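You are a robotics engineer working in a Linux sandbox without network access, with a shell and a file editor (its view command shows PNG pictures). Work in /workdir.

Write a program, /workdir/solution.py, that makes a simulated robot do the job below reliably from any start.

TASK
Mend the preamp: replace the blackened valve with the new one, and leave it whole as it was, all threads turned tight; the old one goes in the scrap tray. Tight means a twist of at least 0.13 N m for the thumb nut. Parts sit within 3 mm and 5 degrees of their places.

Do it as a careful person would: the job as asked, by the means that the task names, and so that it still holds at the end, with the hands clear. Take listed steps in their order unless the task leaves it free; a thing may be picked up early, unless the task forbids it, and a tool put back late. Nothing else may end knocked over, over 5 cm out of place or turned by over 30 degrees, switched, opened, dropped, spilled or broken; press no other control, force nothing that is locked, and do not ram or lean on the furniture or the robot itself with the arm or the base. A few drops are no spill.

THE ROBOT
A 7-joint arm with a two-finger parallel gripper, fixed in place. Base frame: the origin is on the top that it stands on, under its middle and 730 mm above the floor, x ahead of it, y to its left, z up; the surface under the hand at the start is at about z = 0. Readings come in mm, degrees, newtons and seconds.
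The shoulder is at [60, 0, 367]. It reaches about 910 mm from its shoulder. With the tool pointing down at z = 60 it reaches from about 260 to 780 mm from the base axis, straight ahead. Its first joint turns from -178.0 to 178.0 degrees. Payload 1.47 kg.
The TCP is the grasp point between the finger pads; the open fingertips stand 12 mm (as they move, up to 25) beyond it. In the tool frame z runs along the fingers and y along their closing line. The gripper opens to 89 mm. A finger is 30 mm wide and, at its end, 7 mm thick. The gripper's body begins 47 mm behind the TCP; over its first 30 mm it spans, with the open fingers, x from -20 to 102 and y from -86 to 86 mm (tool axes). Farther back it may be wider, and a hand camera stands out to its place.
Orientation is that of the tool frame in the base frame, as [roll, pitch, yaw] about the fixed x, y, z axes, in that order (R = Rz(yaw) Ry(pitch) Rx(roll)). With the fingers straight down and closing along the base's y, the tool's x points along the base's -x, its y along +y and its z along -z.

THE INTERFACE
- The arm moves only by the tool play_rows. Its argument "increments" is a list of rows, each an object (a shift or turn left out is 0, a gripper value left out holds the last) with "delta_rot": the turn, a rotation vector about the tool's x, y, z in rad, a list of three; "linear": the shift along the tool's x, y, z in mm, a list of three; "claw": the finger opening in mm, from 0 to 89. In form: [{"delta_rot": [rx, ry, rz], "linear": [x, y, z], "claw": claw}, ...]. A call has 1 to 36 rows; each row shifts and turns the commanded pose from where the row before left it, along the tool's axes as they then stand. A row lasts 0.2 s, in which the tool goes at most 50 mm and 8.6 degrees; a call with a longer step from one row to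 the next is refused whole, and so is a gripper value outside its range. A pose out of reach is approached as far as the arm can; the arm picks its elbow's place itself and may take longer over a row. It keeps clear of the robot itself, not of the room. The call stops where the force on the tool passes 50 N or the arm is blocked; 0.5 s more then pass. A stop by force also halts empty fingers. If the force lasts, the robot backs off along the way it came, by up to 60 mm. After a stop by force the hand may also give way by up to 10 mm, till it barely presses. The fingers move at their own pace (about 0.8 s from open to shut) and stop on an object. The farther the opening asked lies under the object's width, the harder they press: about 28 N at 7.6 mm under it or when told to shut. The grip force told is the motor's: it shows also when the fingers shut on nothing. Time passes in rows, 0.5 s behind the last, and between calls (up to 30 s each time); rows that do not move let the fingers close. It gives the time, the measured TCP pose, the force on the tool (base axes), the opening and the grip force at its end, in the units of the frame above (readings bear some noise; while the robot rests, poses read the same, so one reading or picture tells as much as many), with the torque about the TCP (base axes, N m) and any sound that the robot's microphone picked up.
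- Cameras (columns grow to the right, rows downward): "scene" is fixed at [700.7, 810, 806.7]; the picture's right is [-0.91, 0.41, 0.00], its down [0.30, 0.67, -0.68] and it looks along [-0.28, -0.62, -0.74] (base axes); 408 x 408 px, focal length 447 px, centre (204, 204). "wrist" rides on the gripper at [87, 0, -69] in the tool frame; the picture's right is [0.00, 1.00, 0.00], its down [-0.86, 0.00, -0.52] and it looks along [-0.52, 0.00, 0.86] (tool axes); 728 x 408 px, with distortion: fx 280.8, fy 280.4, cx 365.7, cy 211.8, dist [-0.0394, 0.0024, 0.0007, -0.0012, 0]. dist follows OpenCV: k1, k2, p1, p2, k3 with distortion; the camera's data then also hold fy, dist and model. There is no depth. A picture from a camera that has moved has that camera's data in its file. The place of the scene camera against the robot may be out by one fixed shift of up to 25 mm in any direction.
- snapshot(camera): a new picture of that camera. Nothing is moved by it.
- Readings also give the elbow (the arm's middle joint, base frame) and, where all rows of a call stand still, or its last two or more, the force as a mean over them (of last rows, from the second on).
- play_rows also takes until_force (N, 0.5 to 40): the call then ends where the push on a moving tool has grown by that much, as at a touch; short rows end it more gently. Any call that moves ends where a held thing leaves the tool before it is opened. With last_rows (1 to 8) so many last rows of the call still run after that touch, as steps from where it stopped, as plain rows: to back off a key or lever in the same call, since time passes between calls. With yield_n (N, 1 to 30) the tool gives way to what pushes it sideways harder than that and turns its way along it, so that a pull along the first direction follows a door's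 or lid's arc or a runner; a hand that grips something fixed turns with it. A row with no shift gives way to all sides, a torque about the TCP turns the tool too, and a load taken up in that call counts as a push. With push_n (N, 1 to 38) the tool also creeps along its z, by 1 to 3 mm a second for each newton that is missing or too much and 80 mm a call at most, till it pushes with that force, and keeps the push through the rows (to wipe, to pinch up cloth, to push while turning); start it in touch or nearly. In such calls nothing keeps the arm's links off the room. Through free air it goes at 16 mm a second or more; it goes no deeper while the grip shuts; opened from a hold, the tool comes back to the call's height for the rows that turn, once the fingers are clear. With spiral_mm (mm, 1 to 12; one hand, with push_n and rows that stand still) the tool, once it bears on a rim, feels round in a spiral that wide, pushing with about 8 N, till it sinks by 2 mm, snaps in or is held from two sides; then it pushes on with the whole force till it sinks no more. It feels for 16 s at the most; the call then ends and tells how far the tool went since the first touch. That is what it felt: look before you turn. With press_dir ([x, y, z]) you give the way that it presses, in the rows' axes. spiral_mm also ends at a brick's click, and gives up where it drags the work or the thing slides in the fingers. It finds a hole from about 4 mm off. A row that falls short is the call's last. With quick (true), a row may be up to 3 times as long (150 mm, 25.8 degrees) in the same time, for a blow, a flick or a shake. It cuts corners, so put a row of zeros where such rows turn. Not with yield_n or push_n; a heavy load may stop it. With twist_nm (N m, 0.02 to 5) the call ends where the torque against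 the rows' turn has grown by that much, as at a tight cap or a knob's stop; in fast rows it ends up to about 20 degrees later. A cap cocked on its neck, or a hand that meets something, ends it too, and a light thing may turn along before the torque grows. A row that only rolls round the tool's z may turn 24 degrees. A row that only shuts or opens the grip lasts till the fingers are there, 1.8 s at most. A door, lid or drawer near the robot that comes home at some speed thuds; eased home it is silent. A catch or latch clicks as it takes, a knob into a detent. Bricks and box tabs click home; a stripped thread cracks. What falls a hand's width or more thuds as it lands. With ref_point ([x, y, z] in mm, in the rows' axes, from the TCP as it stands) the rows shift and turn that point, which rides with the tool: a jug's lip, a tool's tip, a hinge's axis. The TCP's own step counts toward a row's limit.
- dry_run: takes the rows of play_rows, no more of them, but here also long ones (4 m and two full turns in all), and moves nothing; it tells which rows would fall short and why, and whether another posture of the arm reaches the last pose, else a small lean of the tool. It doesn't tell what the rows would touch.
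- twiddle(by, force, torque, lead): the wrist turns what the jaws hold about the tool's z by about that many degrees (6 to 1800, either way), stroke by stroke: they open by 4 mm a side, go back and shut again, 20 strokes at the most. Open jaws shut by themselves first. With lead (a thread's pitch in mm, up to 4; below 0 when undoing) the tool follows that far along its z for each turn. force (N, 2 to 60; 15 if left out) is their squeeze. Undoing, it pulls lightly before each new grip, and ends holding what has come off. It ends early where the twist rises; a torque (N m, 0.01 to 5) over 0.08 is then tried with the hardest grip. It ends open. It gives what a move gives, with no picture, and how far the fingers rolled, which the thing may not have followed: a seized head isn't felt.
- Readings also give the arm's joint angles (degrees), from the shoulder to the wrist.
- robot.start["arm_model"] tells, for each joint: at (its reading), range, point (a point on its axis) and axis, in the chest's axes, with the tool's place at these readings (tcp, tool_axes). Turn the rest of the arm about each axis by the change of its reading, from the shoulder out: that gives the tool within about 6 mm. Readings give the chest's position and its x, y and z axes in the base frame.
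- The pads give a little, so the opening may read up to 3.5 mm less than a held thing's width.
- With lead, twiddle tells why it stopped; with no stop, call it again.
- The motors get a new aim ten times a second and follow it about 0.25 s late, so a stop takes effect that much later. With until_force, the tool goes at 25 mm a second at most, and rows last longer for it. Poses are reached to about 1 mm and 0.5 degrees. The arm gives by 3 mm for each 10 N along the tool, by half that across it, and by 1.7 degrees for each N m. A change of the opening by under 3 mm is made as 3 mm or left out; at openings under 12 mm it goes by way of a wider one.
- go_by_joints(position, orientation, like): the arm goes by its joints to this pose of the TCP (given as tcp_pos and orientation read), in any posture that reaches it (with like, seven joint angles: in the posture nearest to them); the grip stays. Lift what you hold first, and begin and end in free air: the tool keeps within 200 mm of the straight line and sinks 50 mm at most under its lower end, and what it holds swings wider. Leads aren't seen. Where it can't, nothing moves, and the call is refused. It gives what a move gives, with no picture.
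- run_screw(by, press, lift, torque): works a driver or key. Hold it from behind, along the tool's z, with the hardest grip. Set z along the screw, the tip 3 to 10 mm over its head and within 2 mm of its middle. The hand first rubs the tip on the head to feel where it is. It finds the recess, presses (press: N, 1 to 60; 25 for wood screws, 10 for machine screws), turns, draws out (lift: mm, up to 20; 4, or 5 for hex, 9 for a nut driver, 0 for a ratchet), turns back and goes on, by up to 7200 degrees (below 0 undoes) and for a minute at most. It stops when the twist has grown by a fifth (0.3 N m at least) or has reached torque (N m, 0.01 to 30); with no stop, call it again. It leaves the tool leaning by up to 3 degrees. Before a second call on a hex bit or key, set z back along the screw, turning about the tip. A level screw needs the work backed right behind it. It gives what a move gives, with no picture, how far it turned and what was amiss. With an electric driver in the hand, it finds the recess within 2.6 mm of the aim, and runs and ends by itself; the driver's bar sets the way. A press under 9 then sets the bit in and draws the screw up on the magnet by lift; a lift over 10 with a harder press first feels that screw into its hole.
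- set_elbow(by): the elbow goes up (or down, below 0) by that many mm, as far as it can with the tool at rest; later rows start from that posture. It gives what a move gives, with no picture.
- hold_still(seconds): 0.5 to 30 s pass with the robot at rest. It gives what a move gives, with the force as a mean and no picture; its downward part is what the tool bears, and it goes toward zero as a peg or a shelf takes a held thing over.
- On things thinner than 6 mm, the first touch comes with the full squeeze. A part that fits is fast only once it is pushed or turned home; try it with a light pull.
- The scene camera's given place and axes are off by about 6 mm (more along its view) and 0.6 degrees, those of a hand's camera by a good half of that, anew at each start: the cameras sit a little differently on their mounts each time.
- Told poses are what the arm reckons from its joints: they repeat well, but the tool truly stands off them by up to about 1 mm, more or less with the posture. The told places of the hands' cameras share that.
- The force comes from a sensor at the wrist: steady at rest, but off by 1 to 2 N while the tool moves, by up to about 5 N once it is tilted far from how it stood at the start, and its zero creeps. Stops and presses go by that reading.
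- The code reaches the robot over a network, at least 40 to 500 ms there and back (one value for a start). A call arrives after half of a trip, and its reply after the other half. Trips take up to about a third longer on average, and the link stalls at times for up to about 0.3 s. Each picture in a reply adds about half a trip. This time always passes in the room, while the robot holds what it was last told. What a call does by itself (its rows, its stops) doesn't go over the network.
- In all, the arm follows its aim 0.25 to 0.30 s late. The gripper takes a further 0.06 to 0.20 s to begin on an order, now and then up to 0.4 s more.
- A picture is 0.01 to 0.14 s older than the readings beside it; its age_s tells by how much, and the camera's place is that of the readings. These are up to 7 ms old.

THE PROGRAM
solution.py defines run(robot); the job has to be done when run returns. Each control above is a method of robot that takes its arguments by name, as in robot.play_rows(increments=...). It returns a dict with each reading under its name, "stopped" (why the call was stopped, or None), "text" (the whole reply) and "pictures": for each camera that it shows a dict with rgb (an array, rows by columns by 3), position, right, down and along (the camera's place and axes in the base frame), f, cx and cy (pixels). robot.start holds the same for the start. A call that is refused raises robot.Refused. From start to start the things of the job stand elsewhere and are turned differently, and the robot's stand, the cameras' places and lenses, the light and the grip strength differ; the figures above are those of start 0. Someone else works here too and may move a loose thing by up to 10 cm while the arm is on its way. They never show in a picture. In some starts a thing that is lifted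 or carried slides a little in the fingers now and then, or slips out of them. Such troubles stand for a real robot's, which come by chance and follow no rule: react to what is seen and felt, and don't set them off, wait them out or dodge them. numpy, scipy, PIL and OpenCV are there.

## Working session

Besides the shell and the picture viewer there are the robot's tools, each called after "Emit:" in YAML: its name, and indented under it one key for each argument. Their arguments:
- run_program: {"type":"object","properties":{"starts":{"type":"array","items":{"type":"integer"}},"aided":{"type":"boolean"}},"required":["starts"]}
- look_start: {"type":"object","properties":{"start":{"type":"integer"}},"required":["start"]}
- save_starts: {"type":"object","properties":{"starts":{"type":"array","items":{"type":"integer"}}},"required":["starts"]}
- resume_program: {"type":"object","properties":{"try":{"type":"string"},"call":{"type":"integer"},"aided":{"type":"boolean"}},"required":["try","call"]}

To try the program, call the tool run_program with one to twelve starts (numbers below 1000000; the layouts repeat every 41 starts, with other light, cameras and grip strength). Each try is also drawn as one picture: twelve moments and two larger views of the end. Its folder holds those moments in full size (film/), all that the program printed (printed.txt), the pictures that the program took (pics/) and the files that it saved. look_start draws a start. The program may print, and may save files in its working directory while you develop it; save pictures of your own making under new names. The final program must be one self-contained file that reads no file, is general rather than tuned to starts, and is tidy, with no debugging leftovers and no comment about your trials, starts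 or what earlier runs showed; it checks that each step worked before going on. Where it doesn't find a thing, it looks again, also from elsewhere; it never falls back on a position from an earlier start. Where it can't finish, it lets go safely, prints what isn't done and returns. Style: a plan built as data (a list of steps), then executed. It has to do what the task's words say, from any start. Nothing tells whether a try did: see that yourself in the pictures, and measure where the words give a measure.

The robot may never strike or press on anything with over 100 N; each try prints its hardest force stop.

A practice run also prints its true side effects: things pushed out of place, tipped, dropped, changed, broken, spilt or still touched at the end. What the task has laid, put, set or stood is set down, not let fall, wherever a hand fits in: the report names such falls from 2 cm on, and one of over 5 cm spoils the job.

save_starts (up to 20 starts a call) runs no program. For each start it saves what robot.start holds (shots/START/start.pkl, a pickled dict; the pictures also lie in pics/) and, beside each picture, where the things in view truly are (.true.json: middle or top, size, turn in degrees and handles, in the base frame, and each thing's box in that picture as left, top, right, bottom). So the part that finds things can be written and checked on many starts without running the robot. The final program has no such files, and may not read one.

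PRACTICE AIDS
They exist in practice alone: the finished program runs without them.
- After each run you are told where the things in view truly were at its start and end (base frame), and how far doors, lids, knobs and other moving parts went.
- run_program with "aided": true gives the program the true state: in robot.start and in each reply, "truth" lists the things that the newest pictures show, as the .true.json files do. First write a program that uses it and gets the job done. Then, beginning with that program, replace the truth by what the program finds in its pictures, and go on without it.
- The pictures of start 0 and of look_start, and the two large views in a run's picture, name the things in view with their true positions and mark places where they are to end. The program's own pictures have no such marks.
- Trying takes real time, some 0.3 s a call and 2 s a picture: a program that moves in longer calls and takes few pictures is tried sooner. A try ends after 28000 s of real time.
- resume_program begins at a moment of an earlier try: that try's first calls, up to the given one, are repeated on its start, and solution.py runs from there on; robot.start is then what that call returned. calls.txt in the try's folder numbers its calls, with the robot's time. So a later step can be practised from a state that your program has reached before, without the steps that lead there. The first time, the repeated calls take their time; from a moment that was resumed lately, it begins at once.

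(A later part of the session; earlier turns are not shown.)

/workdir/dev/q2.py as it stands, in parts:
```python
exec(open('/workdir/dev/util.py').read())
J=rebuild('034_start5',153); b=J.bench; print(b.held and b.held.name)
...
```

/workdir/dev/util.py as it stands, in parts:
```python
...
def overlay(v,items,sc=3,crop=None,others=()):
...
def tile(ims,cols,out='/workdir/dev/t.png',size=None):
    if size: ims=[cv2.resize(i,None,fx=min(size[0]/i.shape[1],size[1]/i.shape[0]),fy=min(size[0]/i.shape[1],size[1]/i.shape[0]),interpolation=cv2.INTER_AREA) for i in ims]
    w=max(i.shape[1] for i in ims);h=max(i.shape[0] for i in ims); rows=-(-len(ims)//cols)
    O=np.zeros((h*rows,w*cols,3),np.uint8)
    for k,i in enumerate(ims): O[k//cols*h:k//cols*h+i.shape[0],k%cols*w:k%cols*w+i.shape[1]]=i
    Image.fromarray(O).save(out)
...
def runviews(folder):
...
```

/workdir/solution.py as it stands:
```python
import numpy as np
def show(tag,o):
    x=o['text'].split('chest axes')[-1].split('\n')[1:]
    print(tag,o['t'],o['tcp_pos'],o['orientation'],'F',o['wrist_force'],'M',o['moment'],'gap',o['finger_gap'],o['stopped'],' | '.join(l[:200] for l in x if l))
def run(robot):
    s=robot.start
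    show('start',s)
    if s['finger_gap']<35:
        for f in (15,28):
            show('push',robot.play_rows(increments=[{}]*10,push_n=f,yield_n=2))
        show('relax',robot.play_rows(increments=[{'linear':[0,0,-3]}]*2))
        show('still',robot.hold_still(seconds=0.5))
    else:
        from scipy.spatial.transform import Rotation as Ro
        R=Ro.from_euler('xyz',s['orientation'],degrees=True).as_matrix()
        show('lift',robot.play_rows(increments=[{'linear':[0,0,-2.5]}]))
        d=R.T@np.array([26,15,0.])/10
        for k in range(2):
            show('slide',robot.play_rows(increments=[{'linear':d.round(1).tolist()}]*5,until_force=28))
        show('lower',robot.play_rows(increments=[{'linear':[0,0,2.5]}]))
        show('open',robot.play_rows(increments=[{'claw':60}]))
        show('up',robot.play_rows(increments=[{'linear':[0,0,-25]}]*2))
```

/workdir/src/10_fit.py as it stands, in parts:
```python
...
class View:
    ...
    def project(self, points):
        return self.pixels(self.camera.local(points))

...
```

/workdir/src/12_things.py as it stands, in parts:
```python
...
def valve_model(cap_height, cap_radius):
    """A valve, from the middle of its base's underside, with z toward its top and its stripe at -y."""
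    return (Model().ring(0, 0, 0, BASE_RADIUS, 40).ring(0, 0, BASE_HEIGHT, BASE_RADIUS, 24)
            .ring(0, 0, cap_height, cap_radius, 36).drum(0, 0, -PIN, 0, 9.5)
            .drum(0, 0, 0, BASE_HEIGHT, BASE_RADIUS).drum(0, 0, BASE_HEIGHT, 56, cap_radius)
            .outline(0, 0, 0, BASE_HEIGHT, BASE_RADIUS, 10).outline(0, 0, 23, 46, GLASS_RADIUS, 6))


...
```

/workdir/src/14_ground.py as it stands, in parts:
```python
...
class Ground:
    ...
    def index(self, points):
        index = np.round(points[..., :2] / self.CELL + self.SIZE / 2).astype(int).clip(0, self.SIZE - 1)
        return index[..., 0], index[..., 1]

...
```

```bash
cd /workdir && cat src/16_bench.py; cat dev/util.py; sed -n '/^class Posture/,$p' src/12_things.py | head -130
```

```text
@dataclass(eq=False)
class Part:
    """A thing of the job.  It is fitted at its home in the preamp, held, or loose at its pose."""
    name: str
    model: Model
    postures: list
    width: float = 0.0
    home: Pose = None
    fitted: bool = False
    pose: Pose = None
    posture: Posture = None
    undone: float = 0.0

    @property
    def opening(self):
        """How far the jaws open for it."""
        return self.width + 16

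    @property
    def place(self):
        return self.posture.place(self.pose)


class Bench:
    """What is known of the things on the bench and in the hand."""

    def __init__(self):
        self.preamp = Part("preamp", None, [])
        self.tray = Part("scrap tray", tray_model(), [TRAY_FLAT])
        self.guard = Part("guard", guard_model(), [GUARD_FLAT], 44, Pose(UP * GUARD_TOP), True)
        self.nuts = [Part(f"{name} thumb nut", nut_model(), [NUT_FLAT], 19, Pose(vec(x, 0, GUARD_TOP)), True)
                     for name, x in (("left", -STUD), ("right", STUD))]
        self.old = Part("blackened valve", valve_model(50.2, 13.4), [LYING, STANDING, SCRAPPED], 27.6, None, True)
        self.new = Part("new valve", valve_model(46.0, 12.0), [LYING, STANDING, SCRAPPED], 27.6)
        self.parts = [self.preamp, self.tray, self.guard, *self.nuts, self.old, self.new]
        self.held = self.grasp = self.wood = self.ground = None
        self.set_fitted(self.guard, True)

    def set_fitted(self, part, fitted):
        """Note that a part is in the preamp or out of it, which changes the preamp's shape."""
        part.fitted = fitted
        empty = [] if self.old.fitted or self.new.fitted else [np.sign(self.old.home.p[0])]
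        self.preamp.model = preamp_model(self.guard.fitted, [np.sign(n.home.p[0]) for n in self.nuts if n.fitted], empty)
        self.preamp.postures = [preamp_posture(self.guard.fitted)]

    def home(self, part):
        """Where a part sits when it is fitted."""
        return flat_pose(self.preamp.pose(part.home.p), self.preamp.pose.yaw, self.preamp.pose(part.home.p)[2])

    def loose(self):
        return [part for part in self.parts if not part.fitted and part is not self.held]

    def things(self, but=()):
        return [(part.model, part.pose) for part in self.loose() if part.pose is not None and part not in but]

    def distance(self, points, but=()):
        """How far points lie from all obstacles but some parts."""
        return np.min([self.ground.distance(points)] +
                      [model.distance(pose.local(points)) for model, pose in self.things(but)], 0)

    def overlaps(self, part, pose):
        """Whether a part at this pose would stand in another thing."""
        core = pose((part.model.skin(20) + part.model.middle) / 2)
        return any((model.distance(other.local(core)) < 1).mean() > 0.25 for model, other in self.things([part]))

    def sightings(self, part, postures, sight, spots):
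        """The postures and level frames that a part's colours suggest at some spots, the likeliest first."""
        found = []
        for posture in postures:
            for score, place in sight.search(posture.looks, spots, posture.turns):
                if score > 0.5 and not self.overlaps(part, place @ posture.offset):
                    if part.pose:
                        score -= min(np.linalg.norm((part.pose.p - place.p)[:2]), 100) / 1000
                        if part in (self.guard, self.tray) and place.R[:, 0] @ part.pose.R[:, 0] < 0:
                            place = place @ flat_pose(0 * UP, 180)
                        if posture.slack is ROUND_ON_BENCH:
                            place = flat_pose(place.p, part.pose.yaw)
                    found.append((score, posture, place))
        return [entry[1:] for entry in sorted(found, key=lambda entry: -entry[0])]

    def spot(self, part, sight, spots):
        """Look for a loose part, in its usual posture, at some spots by its colours; tell whether it is there."""
        for posture, place in self.sightings(part, part.postures[:1], sight, spots):
            part.pose, part.posture = place @ posture.offset, posture
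            return True
        return False

    def confirm(self, part, sight, spots=None):
        """Bring a loose part's pose up to date by its edges; tell whether it is near there, or at one of some spots."""
        views, guess = sight.views, part.place @ part.posture.offset
        best = *fit(views, part.model, guess, part.posture.slack, (6, 4, 3, 2, 2, 1.5)), part.posture
        if best[1] < (0.75 if part is self.preamp else 0.9):
            if spots is None:
                around = np.arange(-140, 141, 4)
                spots = grid(around, around, 0) + part.pose.p * (1, 1, 0)
            for posture, place in self.sightings(part, part.postures, sight, spots):
                yaws = (0,) if posture.slack is ROUND_ON_BENCH else (0, 6, -6)
                guesses = [place @ flat_pose((x, y), yaw) @ posture.offset
                           for y, x, yaw in product((0, 3, -3), (0, 4, -4, 8, -8), yaws)]
                found = *best_fit(views, part.model, guesses, posture.slack), posture
                best = max(best, found, key=lambda entry: entry[1])
                if best[1] > 0.75:
                    break
        if best[1] > 0.55:
            part.pose, _, part.posture = best
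        return best[1] > 0.55


import glob,json,pickle,sys,os,numpy as np,cv2
from PIL import Image
def source(): return ''.join(open(f).read() for f in sorted(glob.glob('/workdir/src/*.py')))
exec(compile(source(),'/workdir/solution.py','exec'),globals())
CAMT=Pose(vec(87.6,0.0,-69.4),np.column_stack([vec(0,1,0),vec(-0.857,0,-0.515),vec(-0.515,0,0.857)]))
def load(png,mount,gap=89,camt=None):
    pic=json.load(open(png.replace('.png','.json'))); pic['rgb']=np.array(Image.open(png).convert('RGB'))
    v=View(pic,mount)
    if 'wrist' in png: v.tool=v.told@(camt or CAMT).inv(); v.blinds=[(hand_model(gap),v.tool)]
    return v
def overlay(v,items,sc=3,crop=None,others=()):
    im=cv2.resize(np.clip(v.rgb*1.25,0,255).astype(np.uint8),None,fx=sc,fy=sc,interpolation=cv2.INTER_CUBIC)
    al=[]
    for m,pose in items:
        eye=pose.local(v.camera.p); P,T=m.edges(eye); W=pose(P)
        k=v.shows(W,owner=m)&~m.hides(eye,P)
        for o,w in others: k&=~o.hides(w.local(v.camera.p),w.local(W),1.0)
        uv=(v.project(W[k])+0.5)*sc-0.5; al.append(uv)
        for u in uv: cv2.circle(im,(int(round(u[0]*16)),int(round(u[1]*16))),16,(0,255,255),-1,cv2.LINE_AA,4)
    if crop=='auto':
        al=np.vstack(al)
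        if len(al):
            lo=np.maximum(al.min(0)-30,0).astype(int); hi=(al.max(0)+30).astype(int); im=im[lo[1]:hi[1],lo[0]:hi[0]]
    elif crop: im=im[crop[1]*sc:crop[3]*sc,crop[0]*sc:crop[2]*sc]
    return im
def tile(ims,cols,out='/workdir/dev/t.png',size=None):
    if size: ims=[cv2.resize(i,None,fx=min(size[0]/i.shape[1],size[1]/i.shape[0]),fy=min(size[0]/i.shape[1],size[1]/i.shape[0]),interpolation=cv2.INTER_AREA) for i in ims]
    w=max(i.shape[1] for i in ims);h=max(i.shape[0] for i in ims); rows=-(-len(ims)//cols)
    O=np.zeros((h*rows,w*cols,3),np.uint8)
    for k,i in enumerate(ims): O[k//cols*h:k//cols*h+i.shape[0],k%cols*w:k%cols*w+i.shape[1]]=i
    Image.fromarray(O).save(out)
np.set_printoptions(precision=2,suppress=True,linewidth=170)
def collected(folder):
    log,truth,cp,cR,az=pickle.load(open(folder+'/log.pkl','rb')); files=sorted(glob.glob(folder+'/pics/*wrist.png'))[1:]
    cam=Pose(cp,cR); mount=np.zeros(6); out={}
    for (tag,pic,gap,*_),f in zip(log,files):
        pic=dict(pic,rgb=np.array(Image.open(f).convert('RGB'))); v=View(pic,mount); v.tool=v.told@cam.inv(); v.blinds=[(hand_model(gap),v.tool)]; v.gap=gap
        out.setdefault(tag,[]).append(v)
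    T={}
    for t in truth: T[t['name'] if not(t['name']=='valve' and t['centre'][2]<30) else 'spare']=flat_pose(t['centre'],t['yaw'])
    T['preamp']=flat_pose(T['valve guard'].p,T['valve guard'].yaw)
    return out,T,mount
def dimfit(build,D0,groups,free,spans=(6,5,4,3,2,2,1.5,1.5),prior=2):
    "groups: list of [views, pose, slack6]"
    D=dict(D0); n=len(free); x=np.r_[[D[k] for k in free],np.zeros(6*len(groups))]; x0=x.copy()
    sl=np.r_[np.full(n,prior),np.concatenate([g[2] for g in groups])]
    def setx(x):
        D.update(zip(free,x[:n])); return build(type('D',(),D)),[g[1].nudged(x[n+6*i:n+6*i+6]) for i,g in enumerate(groups)]
    for span in spans:
        m,ps=setx(x); obs=[]
        for gi,g in enumerate(groups):
            for v in g[0]:
                A=ps[gi]; eye=A.local(v.camera.p); P,T=m.edges(eye); k=np.where(v.shows(A(P),span+2)&~m.hides(eye,P))[0]
                uv=v.project(A(P[k])); t=unit(v.project(A(P[k]+.01*T[k]))-uv); nn=t[:,::-1]*(1,-1); off,st=find_edges(v,uv,nn,span)
                obs.append((gi,v,k,uv+nn*off[:,None],nn,np.sqrt(np.clip((st-.15)/.6,0,1))))
        def res(x):
            m,ps=setx(x); r=[]
            for gi,v,k,q,nn,w in obs:
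                A=ps[gi]; P,T=m.edges(A.local(v.camera.p)); r.append(w*((v.project(A(P[np.minimum(k,len(P)-1)]))-q)*nn).sum(1)/(0.3*span))
            return np.concatenate(r+[(x-x0)/sl])
        r=res(x); J=np.stack([(res(x+1e-6*e)-r)/1e-6 for e in np.eye(len(x))],1); N=len(r)-len(x); d=np.zeros(len(x))
        for it in range(5):
            w=1/(1+(r+J@d)**2); w[N:]=1; d=-np.linalg.solve(J.T@(J*w[:,None]),J.T@(w*r))
        x=x+d
    print('res',np.median(np.abs(res(x)[:N]))*.3*span,{k:round(float(D[k]),2) for k in free})
    return setx(x)
def runviews(folder):
    R=pickle.load(open(folder+'/views.pkl','rb')); files=sorted(glob.glob(folder+'/pics/*wrist.png')); files=files[len(files)-len(R):]; out={}
    models={'guard':guard_model(),'nut':nut_model(),'valve':valve_model(46,12)}
    for r,f in zip(R,files):
        pic=json.load(open(f.replace('.png','.json'))); pic['rgb']=np.array(Image.open(f).convert('RGB'))
        v=View(pic,r['mount']); v.told=Pose(*r['told']); v.tool=Pose(*r['tool']); v.blinds=[(hand_model(r['gap']),v.tool)]; v.r=r; v.file=f
        v.parts={k:(p[1] and Pose(*p[1])) for k,p in r['parts'].items()}; v.held=None
        if r['held']:
            v.held=models[r['held'].split()[-1]]; v.grasp=Pose(*r['grasp']); v.blinds.append((v.held,v.tool@v.grasp))
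        out[r['n']]=v
    return out
def rebuild(folder,n=None):
    "a Job as it stood at look n, with the ground of the last survey before it"
    V=runviews('/workdir/runs/'+folder); ns=sorted(V); n=max(k for k in ns if n is None or k<=n); v=V[n]
    st=pickle.load(open('/workdir/shots/0/start.pkl','rb'))
    class R: start=st
    J=Job(R()); b=J.bench; S=[k for k in ns if V[k].tool.p[2]>320 and k<=n][-3:]
    b.old.home=b.new.home=Pose(vec(30,0,36))
    def setparts(v):
        for p in b.parts:
            fitted,pose=v.r['parts'][p.name]; p.fitted=fitted; p.pose=pose and Pose(*pose)
        b.set_fitted(b.guard,b.guard.fitted)
        for p in b.parts:
            if p.pose: p.posture=p.postures[0] if 'valve' not in p.name else STANDING if p.pose.tilt<30 else SCRAPPED if p is b.old else LYING
        b.held=next((p for p in b.parts if p.name==v.r['held']),None); b.grasp=v.held and v.grasp
    nxt=[k for k in ns if k>S[-1]]; setparts(V[nxt[0]] if nxt else v)
    b.wood=wood_hues([V[k] for k in S]); b.ground=Ground(Sight([V[k] for k in S],b.wood),b.things()); setparts(v)
    J.arm.aim=J.arm.pose=v.tool; J.arm.gap=v.r['gap']; J.views=[V[k] for k in S]; J.V=V
    return J
def mapimage(J,marks=()):
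    g=J.bench.ground; S=Sight(J.views,J.bench.wood)
    col=np.zeros((len(g.cells),3)); w=np.zeros(len(g.cells))
    for v in J.views:
        k=v.shows(g.cells)&(w==0); col[k]=v.colours(g.cells[k]); w[k]=1
    a=np.clip(g.mapped(col.T).transpose(1,2,0)*1.3,0,255); b=a*0.5
    b[...,0]+=np.clip(g.heights*1.5,0,127); b[...,2]+=(g.room>6)*120
    b[g.mapped(np.min([m.distance(p.local(g.cells+UP*5)) for m,p in J.bench.things()],0))<3]=255,255,0
    for m in marks: b[g.index(m)]=0,255,0
    for r in (310,670,780): b[g.index(circle(r,0,200)+J.chain.foot)]=255,255,255
    f=lambda x: cv2.resize(np.ascontiguousarray(x[220+20:220+190,220-60:220+150][::-1,::-1]).astype(np.uint8),None,fx=2.5,fy=2.5,interpolation=cv2.INTER_NEAREST)
    return [f(a),f(b)]
class Posture:
    """A way for a thing to lie: its looks in a level frame on the bench, and its own frame in that one."""
    looks: list
    offset: Pose
    slack: np.ndarray
    turns: int = 36
    floor: float = 0.0

    def place(self, pose):
        """The level frame in which a thing at this pose lies."""
        level = pose @ self.offset.inv()
        return flat_pose(level.p, level.yaw, self.floor)


def preamp_posture(guard):
    looks = [(("steel",), 1, grid((-31, -10, 10, 31), (47, 55, 63), 73)),
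             (("steel",), -0.7, border(46, 22, 73) + (0, 55, 0)),
             (("cream",), 1, grid((-91, -68, 68, 91), (42, 66), DECK)),
             (("cream",), 0.5, grid((-91, -62, 0, 62, 91), (-31,), DECK)),
             (("cream",), -0.5, border(112, 69, DECK / 2) + (0, 18, 0))]
    looks += [(("black",), 1, grid((-90, -66, -22, 22, 66, 90), (-17, 17), GUARD_TOP))] * guard
    return Posture(looks, Pose(0 * UP), NEAR_BENCH)


def lying_posture(z, ground):
    """A valve on its side, with the level frame's x from its base's underside toward its top."""
    looks = [(("brown",), 1.3, grid((4, 9.5, 15), (-9, 0, 9), z + 15)),
             (("glass", "black"), 1, grid((28, 37, 46, 54), (-4, 4), z + 15)),
             (("brown",), -0.5, grid((-10, 30, 40), (-9, 9), z + 15)),
             (ground, 1, border(50, 26, z + 8) + (25, 0, 0))]
    offset = Pose(UP * (z + 15), frame(vec(1, 0, -0.03), UP))
    return Posture(looks, offset, vec(0.5, 5, 5, 0.2, 0.01, 1e-4), floor=z)


TRAY_FLAT = Posture([(("red",), 0.1, grid((22, 30), (44, 52), TRAY_FLOOR)),
                     (("red",), 1, grid((-30, 0, 30), (-50, -17, 17, 50), TRAY_FLOOR)),
                     (("red",), 1, border(41, 63, TRAY_RIM - 5)),
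                     (("red",), -1, border(51, 73, TRAY_RIM - 5))], Pose(0 * UP), ON_BENCH)
GUARD_FLAT = Posture([(("black",), 1, grid((-22, 0, 22), (-16, 0, 16), GUARD_HEIGHT)),
                      (("black",), 1, grid((-91, -68, -44, 44, 68, 91), (-18, 18), GUARD_HEIGHT)),
                      (BENCH, 1, border(106, 33, GUARD_HEIGHT / 2))], Pose(UP * GUARD_HEIGHT), NEAR_BENCH)
NUT_FLAT = Posture([(("brass",), 1, circle(6.2, NUT_HEIGHT, 8)),
                    (("brass",), -0.7, circle(15, NUT_HEIGHT - 3, 12)),
                    (BENCH, 0.5, circle(24, NUT_HEIGHT / 2, 12))], Pose(0 * UP), ROUND_ON_BENCH, 1)
STANDING = Posture([(("black", "glass", "steel"), 1, circle(7, PIN + VALVE_TOP - 3, 8)),
                    (("black", "glass", "steel", "brown"), 1,
                     np.vstack([circle(7, PIN + z, 4) for z in (3, 15, 30, 45)])),
                    (BENCH, 1, circle(30, 40, 12))], Pose(UP * PIN), ROUND_ON_BENCH, 1)
LYING, SCRAPPED = lying_posture(0, BENCH), lying_posture(TRAY_FLOOR, ("red",))


def soundness(view, pose):
    """Two signs of a sound valve: the light that comes through its glass, and the glitter of its mirrored top."""
    facing = azimuth(pose.local(view.camera.p))
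    wall = [heading(facing + angle) * GLASS_RADIUS + UP * z for angle in range(-60, 61, 15) for z in range(24, 42, 3)]
    top = np.vstack([circle(radius, VALVE_TOP - radius ** 2 / 25, 16) for radius in (2, 4, 6, 8)])
    wall, top = (np.log(view.colours(pose(points)).mean(1) + 6) for points in (wall, top))
    return vec(np.median(wall), top.std())


def stripe_angle(view, pose):
    """By how much a valve is turned from a pose, told by the pale stripe on its base; None if that isn't seen."""
    outward = circle(1, 0, 360) @ turn("z", 90)
    points = pose(outward[:, None] * BASE_RADIUS + np.arange(4, 15, 2)[:, None] * UP)
    light = np.log(view.colours(points).mean(2) + 6).mean(1)
    facing = outward @ unit(pose.local(view.camera.p) * (1, 1, 0))
    band = (light - np.maximum(np.roll(light, 16), np.roll(light, -16))) * (facing > 0.5)
    peak = band.argmax()
    if band[peak] * facing[peak] < 0.35:
        return None
    near = peak + np.arange(-14, 15)
    weight = np.maximum(light[near % 360] - (light[peak] - 0.7 * band[peak]), 0)
    return wrap(float(near @ weight / weight.sum()))
```

```bash
cd /workdir && cat > dev/q6.py <<'EOF'
exec(open('/workdir/dev/util.py').read())
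ims=[]
for s in (0,2,3,5,7,8):
    V=runviews(f'/workdir/runs/035_start{s}')
    ns=sorted(V); n=[k for k in ns if V[k].r['held']=='blackened valve'][-1]; k=ns[ns.index(n)+1]; v=V[k]
    nx=V[ns[ns.index(n)+2]]
    uv=v.project(v.parts['scrap tray'].p[None])[0].astype(int)
    ims.append(overlay(v,[(valve_model(50.2,13.4),nx.parts['blackened valve'])],sc=3,crop=(uv[0]-70,max(uv[1]-60,0),uv[0]+70,uv[1]+60)))
tile(ims,3)
EOF
python dev/q6.py; for s in 0 2 5 7 8; do grep -B3 'seen blackened' runs/035_start$s/trace.txt | grep -v search | grep 'match\|blackened' | cut -c1-60 | tr '\n' ';' | sed 's/  */ /g' | cut -c1-400; echo; done
```

```text
 fit 100 match 0.91 moved [-0.84 -1.83 -0.19] [ 2.34 -0.5 ; seen blackened valve True [474.77 86. 22.81] -24.14 e; fit 100 match 0.91 moved [ 2.92 -0.75 -0.31] [-1.24 -0.09; seen blackened valve True [477.54 85.34 22.69] -22.18 e;

 best(45) 100 match 0.79 moved [ 1.88 0.4 -0.18] [ 5.49 ; seen blackened valve True [548.8 50.97 18.82] 132.92 e; fit 100 match 0.64 moved [ 0.24 -1.16 -0.35] [-0.56 -0.8 ; best(45) 100 match 0.85 moved [-2.76 -5.21 -0.33] [-6.82 ; seen blackened valve True [548.26 50.51 18.67] 138.40 e;

 best(15) 100 match 0.44 moved [-4.2 6.59 0. ] [0. 0. ; best(15) 100 match 0.59 moved [-3.81 -0.13 0.03] [-0. 0; best(45) 100 match 0.70 moved [ 7.78 -0.23 -0.05] [ 0.26 ; seen blackened valve True [637.17 165.69 18.95] -55.68 e; fit 100 match 0.51 moved [ 0.5 -0.33 0.42] [ 0.56 0.34; best(1) 100 match 0.90 moved [-3.19 1.41 -0.36] [ 1.13 -; seen blackened valve True [648.41 113.14 18.64] 119.58 e

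 best(15) 100 match 0.16 moved [-0.98 -4.7 -0. ] [0. 0. ; best(15) 100 match 0.27 moved [2.1 1.82 0.02] [-0. 0. -; best(15) 100 match 0.50 moved [-10.32 5.59 0.06] [ 0.; seen blackened valve True [471.28 -26.54 18.8 ] -49.30 e; fit 100 match 0.86 moved [-2.25 2.25 -0.13] [-0.32 0.17; best(1) 100 match 0.87 moved [ 0.96 -2.2 0.13] [-5.99 -; seen blackened valve True [468.47 -23.13 19.13] -41.61 e;

 best(1) 100 match 0.93 moved [ 1.08 -2.22 0.06] [ 2.95 -; seen blackened valve True [579.89 28.87 19.06] 132.77 e; fit 100 match 0.88 moved [ 0.52 0.07 -0.25] [ 0. -0.44; best(1) 100 match 0.88 moved [-0.2 1.77 -0.1 ] [ 2.08 -; seen blackened valve True [580.46 28.85 22.75] 135.45 e;
```

View /workdir/dev/t.png

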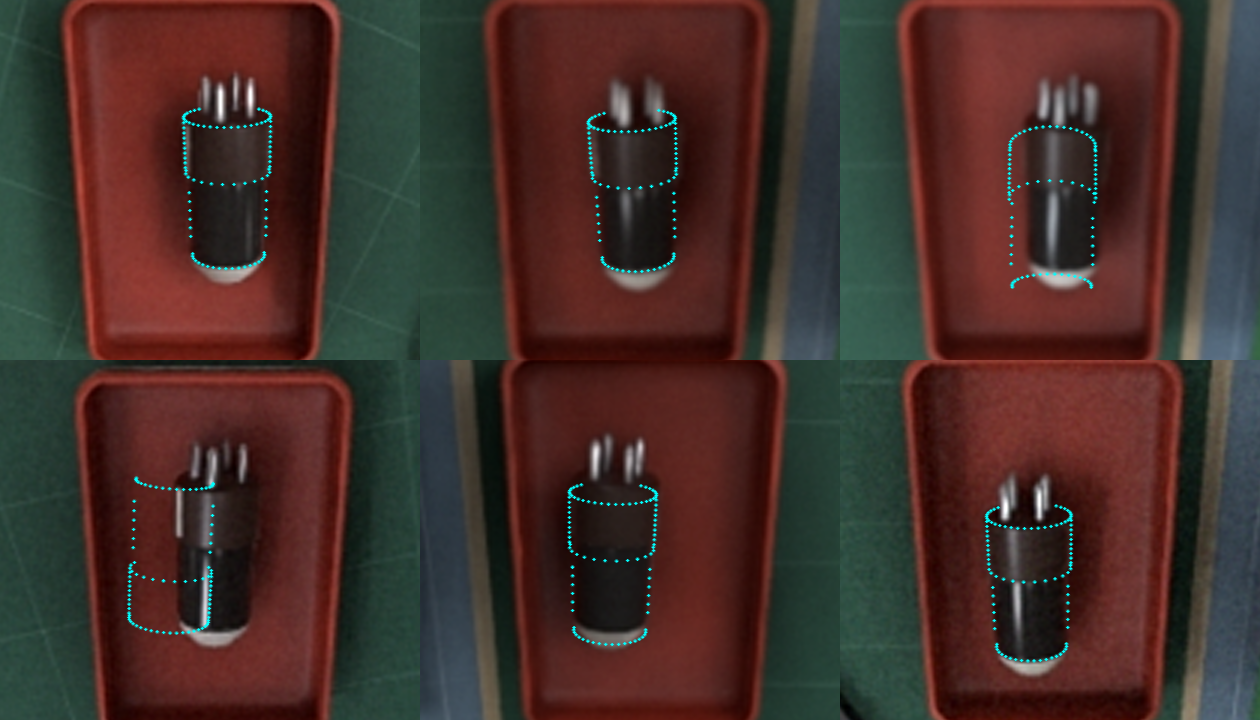

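```bash
cd /workdir && sed -n '1,/^class Posture/p' src/12_things.py; cat src/14_ground.py; cat dev/sub.py
```

```text
# ------------------------------------------------------------------ the parts

# The preamp's frame lies on the bench midway between its studs, with y toward its back.
STUD, SOCKET = 82.0, 30.0
DECK, SOCKET_TOP, GUARD_TOP, STUD_TOP = 33.0, 36.0, 105.4, 115.0
GUARD_HEIGHT, GUARD_RIM, NUT_HEIGHT, PITCH = 10.1, 12.0, 13.0, 0.8
PIN, BASE_HEIGHT, BASE_RADIUS, GLASS_RADIUS, VALVE_TOP = 12.0, 19.0, 14.85, 13.8, 62.0
TRAY_FLOOR, TRAY_RIM = 4.0, 25.0


def nut_model():
    """A thumb nut, from the middle of its underside."""
    return (Model().ring(0, 0, NUT_HEIGHT, 9.45).ring(0, 0, 0.1, 9.45).ring(0, 0, NUT_HEIGHT, 2.57, 10)
            .drum(0, 0, 0, NUT_HEIGHT, 9.45).outline(0, 0, 0, NUT_HEIGHT, 9.45, 4))


def guard_model():
    """The guard, from the middle of its top."""
    model = Model().oblong(-96, 96, -22, 22, 0, 6).box(-96, 96, -22, 22, -GUARD_HEIGHT, 0)
    for side in (-1, 1):
        model.line((-96, 22 * side, -GUARD_HEIGHT), (96, 22 * side, -GUARD_HEIGHT), 6)
        for x in (11 * side, 33 * side, 55 * side):
            model.oblong(x - 2.5, x + 2.5, -13, 13, 0, 5)
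    return model


def valve_model(cap_height, cap_radius):
    """A valve, from the middle of its base's underside, with z toward its top and its stripe at -y."""
    return (Model().ring(0, 0, 0, BASE_RADIUS, 40).ring(0, 0, BASE_HEIGHT, BASE_RADIUS, 24)
            .ring(0, 0, cap_height, cap_radius, 36).drum(0, 0, -PIN, 0, 9.5)
            .drum(0, 0, 0, BASE_HEIGHT, BASE_RADIUS).drum(0, 0, BASE_HEIGHT, 56, cap_radius)
            .outline(0, 0, 0, BASE_HEIGHT, BASE_RADIUS, 10).outline(0, 0, 23, 46, GLASS_RADIUS, 6))


def tray_model():
    """The scrap tray, from the middle of its underside."""
    model = Model().box(-42, 42, -64, 64, 0, TRAY_FLOOR - 2)
    for side in (-1, 1):
        model.line((45 * side, -56, TRAY_RIM), (45 * side, 56, TRAY_RIM))
        model.line((-34, 67.5 * side, TRAY_RIM), (34, 67.5 * side, TRAY_RIM))
        model.box(*sorted(side * vec(41, 46)), -68, 68, 0, TRAY_RIM)
        model.box(-46, 46, *sorted(side * vec(63, 68)), 0, TRAY_RIM)
    return model


def preamp_model(guard=False, nuts=(), empty=()):
    """The preamp with or without its guard; nuts and empty sockets are named by their sides."""
    model = Model().oblong(-98, 98, -37, 73, DECK, 6).box(-98, 98, -37, 73, 0, DECK)
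    model.box(-39, 39, 40, 71, DECK, 75)
    for side in (-1, 1):
        x = SOCKET * side
        model.oblong(x - 18, x + 18, -18, 18, SOCKET_TOP - 0.1)
        model.loop([(x, -18.7, DECK), (x - 3, -24.5, DECK), (x + 3, -24.5, DECK)], 3)
        model.drum(STUD * side, 0, DECK, 103, 5.4).outline(STUD * side, 0, DECK, 103, 5.4, 8)
        model.drum(STUD * side, 0, 103, STUD_TOP, 2.2)
        if side in empty:
            model.oblong(x - 11, x + 11, -11, 11, SOCKET_TOP)
            for across in (-5.75, 5.75):
                model.ring(x + across, -5.8, SOCKET_TOP, 2.0, 8).ring(x + across, 5.73, SOCKET_TOP, 1.5, 8)
        else:
            model.drum(x, 0, SOCKET_TOP, SOCKET_TOP + VALVE_TOP, 16)
        if side in nuts:
            model.add(nut_model(), vec(STUD * side, 0, GUARD_TOP))
    return model.add(guard_model(), UP * GUARD_TOP) if guard else model


# ------------------------------------------------------------ colour searches

# Hues (see View.hues) against those of the bench's wood: their middle and their spread.
MATERIALS = {
    "wood": ((0.0, -0.01, -0.15), (0.055, 0.065, 0.6)),
    "mat": ((-0.52, 0.02, -0.6), (0.22, 0.1, 0.6)),
    "cloth": ((-0.27, 0.32, -0.4), (0.1, 0.1, 0.4)),
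    "paper": ((-0.07, 0.14, -0.1), (0.06, 0.06, 0.5)),
    "beech": ((0.11, -0.13, -0.3), (0.07, 0.08, 0.6)),
    "cream": ((-0.05, 0.07, 0.0), (0.05, 0.06, 0.55)),
    "steel": ((-0.11, 0.22, -0.2), (0.07, 0.07, 0.35)),
    "black": ((-0.08, 0.2, -1.1), (0.13, 0.14, 0.55)),
    "red": ((0.8, 0.03, -1.0), (0.35, 0.2, 0.8)),
    "brass": ((0.1, -0.7, -0.1), (0.2, 0.35, 1.0)),
    "brown": ((0.13, 0.1, -1.2), (0.15, 0.13, 0.55)),
    "glass": ((-0.1, 0.14, -0.6), (0.16, 0.12, 0.8)),
}
BENCH = ("wood", "mat")


def green_pixels(view):
    """Where the green cutting mat shows, under any light."""
    red, blue, _ = view.hues.transpose(2, 0, 1)
    return ndimage.binary_opening((red < -0.17) & (blue < 0) & (view.clear > 0.5), iterations=2)


def wood_hues(views):
    """The hues of the bench's wood: the commonest near those that the mat's own suggest."""
    mat = np.vstack([view.hues[green_pixels(view)] for view in views])
    if len(mat) < 2000:
        return None
    hues = np.vstack([view.hues[view.clear > 0.5][::7] for view in views])
    wood = np.median(mat, 0) + (0.55, -0.03, 0.6)
    for _ in range(8):
        weight = np.exp(-(((hues - wood) / (0.04, 0.04, 0.2)) ** 2).sum(1)) + 1e-12
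        wood = weight @ hues / weight.sum()
    return wood


class Sight:
    """Some views together, read as materials."""

    def __init__(self, views, wood):
        self.views, self.wood, self.images = views, wood, {}

    def image(self, view, materials):
        """How much each pixel looks like one of the materials, beside whether it is clear."""
        if (id(view), materials) not in self.images:
            hues = view.hues - self.wood.astype(np.float32)
            far = np.min([(((hues - np.float32(MATERIALS[name][0])) / np.float32(MATERIALS[name][1])) ** 2).sum(2)
                          for name in materials], 0)
            self.images[id(view), materials] = np.dstack([view.clear / (1 + far ** 3), view.clear])
        return self.images[id(view), materials]

    def each(self, materials, points):
        """For each view and point: the likeness to the materials, and whether the point is in view."""
        both = np.array([view.sample(self.image(view, materials), view.project(points)) for view in self.views])
        return both[..., 0], both[..., 1]

    def share(self, materials, points):
        """The mean likeness over the views and over the points' last axis; low where little is in view."""
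        like, seen = self.each(materials, points)
        return like.sum((0, -1)) / np.maximum(seen.sum((0, -1)), 0.7 * points.shape[-2])

    def score(self, looks, places):
        """How well a thing's looks fit at each of some places (x, y, yaw), from 0 to 1."""
        cos, sin = np.cos(np.radians(places[:, 2:])), np.sin(np.radians(places[:, 2:]))
        total = 0
        for materials, weight, points in looks:
            x, y, z = points.T
            world = np.dstack([places[:, :1] + cos * x - sin * y, places[:, 1:2] + sin * x + cos * y, z + 0 * cos])
            share = self.share(materials, world)
            total = total + abs(weight) * np.log(0.05 + 0.95 * (share if weight > 0 else 1 - share))
        return np.exp(total / sum(abs(weight) for _, weight, _ in looks))

    def search(self, looks, spots, turns=36, count=4):
        """The best few places for a thing, as (score, pose), with its first patch on one of the spots."""
        materials, _, points = looks[0]
        anchor = points.mean(0)
        likeness = self.share(materials, spots[:, None] + grid((-3, 3), (-3, 3), anchor[2]))
        spots = spots[np.argsort(-likeness)[:min(500, (likeness > 0.15).sum())]]
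        if not len(spots):
            return []
        places = np.vstack([np.c_[(spots - turn("z", yaw) @ anchor)[:, :2], np.full(len(spots), yaw)]
                            for yaw in np.arange(turns) * 360 / turns])
        scores, found = self.score(looks, places), []
        steps = np.array(list(product((0, -1, 1), repeat=3)))
        while len(found) < count and scores.max() > 0.1:
            best = places[scores.argmax()]
            scores[scores.argmax()] = 0
            for size in (3, 3, 2, 2, 1, 1, 0.5):
                near = best + steps * size
                tried = self.score(looks, near)
                best = near[tried.argmax()]
            scores[np.linalg.norm(places[:, :2] - best[:2], axis=1) < 30] = 0
            found.append((float(tried.max()), flat_pose(best, best[2])))
        return sorted(found, key=lambda entry: -entry[0])


# A thing's looks are patches: their materials, their weight (below 0: anything else) and their points.

@dataclass(eq=False)
class Posture:
# ------------------------------------------------------------------ the bench

class Ground:
    """A map of the bench: where it is bare, and how high whatever else stands on it may be."""

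    CELL, SIZE, WORKING_ROOM = 5.0, 440, 200.0
    LEVELS = (0, 25, 55, 80, 110, 140, 170, 200, 235, 275)

    def __init__(self, sight, things):
        axis = (np.arange(self.SIZE) - self.SIZE / 2) * self.CELL
        self.cells = grid(axis, axis, 0)
        like = {name: self.mapped(sight.each((name,), self.cells)[0] > 0.4).any(0)
                for name in ("wood", "mat", "cloth", "beech", "paper")}
        seen = self.mapped(sight.each(("wood",), self.cells)[1] > 0.5)
        hidden = self.mapped(np.array([self.hidden(view, things) for view in sight.views]))
        bare = like["wood"] | like["mat"] | like["cloth"]
        clutter = ndimage.binary_opening(~bare & ((seen & ~hidden).any(0) | ~seen.any(0)), np.ones((3, 3)))
        bulky = ndimage.binary_opening(clutter & ~like["beech"], np.ones((6, 6)))
        stand = self.mapped((np.abs(self.cells[:, 0] + 12) < 190) & (np.abs(self.cells[:, 1]) < 178))
        self.heights = np.max([25.0 * clutter, 55.0 * bulky, 110.0 * stand], 0)

        # Leaflets lean back from one side of the mat, and the bench's working room lies across from them.
        # The floor looks like the bench's wood, so elsewhere the bench counts only as far as things stand on it.
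        mat = self.cells[self.largest(like["mat"]).ravel()]
        middle, (length, width), angle = cv2.minAreaRect(mat[:, :2].astype(np.float32))
        feet = np.vstack([mat] + [pose(model.skin(60)) for model, pose in things])
        sides, reaches = [], np.zeros(4)
        for quarter, (ahead, aside) in enumerate([(length, width), (width, length)] * 2):
            side = flat_pose(middle, angle + 90 * quarter) @ Pose(vec(ahead / 2, 0, 0))
            beyond, along, _ = self.mapped(side.local(self.cells).T)
            abreast = np.abs(along) < aside / 2 + 15
            sides.append(beyond)
            reaches[quarter] = max(reaches[quarter], side.local(feet)[:, 0].max() + 20)
            if (like["paper"] & clutter)[abreast & (np.abs(beyond - 150) < 150)].mean() > 0.25:
                foot = min((d for d in range(-80, 0, 5) if clutter[abreast & (np.abs(beyond - d) < 5)].mean() > 0.45),
                           default=0)
                slope = np.clip(1.45 * (beyond - foot) + 10, 0, 270)
                self.heights = np.maximum(self.heights, (abreast | clutter) * slope)
                reaches[quarter - 2] = max(reaches[quarter - 2], self.WORKING_ROOM)
        on_bench = np.all(np.array(sides) < reaches[:, None, None], 0)
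        self.gaps = np.array([self.distances(self.heights > level) for level in self.LEVELS[:-1]])
        surface = ndimage.binary_closing(like["wood"] | like["mat"], np.ones((3, 3)))
        self.room = self.distances(~(surface & on_bench & (self.heights == 0)))

    def mapped(self, values):
        return values.reshape(*values.shape[:-1], self.SIZE, self.SIZE)

    def index(self, points):
        index = np.round(points[..., :2] / self.CELL + self.SIZE / 2).astype(int).clip(0, self.SIZE - 1)
        return index[..., 0], index[..., 1]

    def distances(self, region):
        """For each cell, how far it lies from a region."""
        return cv2.distanceTransform((~region).astype(np.uint8), cv2.DIST_L2, 5).clip(0, 1e3) * self.CELL

    def hidden(self, view, things):
        """Which cells the view can't see for the things."""
        hidden = np.zeros(len(self.cells), bool)
        for model, pose in things:
            near = np.linalg.norm(self.cells - pose.p, axis=1) < 350
            hidden[near] |= model.hides(pose.local(view.camera.p), pose.local(self.cells[near]), grow=10)
        return hidden

    @staticmethod
    def largest(region):
        """The largest piece of a region, with its thin lines filled in."""
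        solid = ndimage.binary_closing(ndimage.binary_opening(region, np.ones((3, 3))), iterations=2)
        labels, count = ndimage.label(solid)
        if not count:
            raise Failed("the mat is not to be seen")
        return labels == 1 + np.bincount(labels.ravel())[1:].argmax()

    def distance(self, points):
        """How far each point lies from whatever stands on the bench."""
        index = self.index(points)
        return np.min([np.hypot(gaps[index], np.maximum(points[..., 2] - top, 0))
                       for gaps, top in zip(self.gaps, self.LEVELS[1:])], 0)

    def room_at(self, points):
        """How far the bare bench stretches round each point."""
        return self.room[self.index(points)]


def sub(p,*pairs):
    p='/workdir/'+p; s=open(p).read()
    for a,b in zip(pairs[::2],pairs[1::2]):
        assert s.count(a)==1,(p,a,s.count(a))
        s=s.replace(a,b)
    open(p,'w').write(s)
def between(p,a,b,new):
    p='/workdir/'+p; s=open(p).read(); i=s.index(a); j=s.index(b,i+1) if b else len(s)
    open(p,'w').write(s[:i]+new+s[j:])
```

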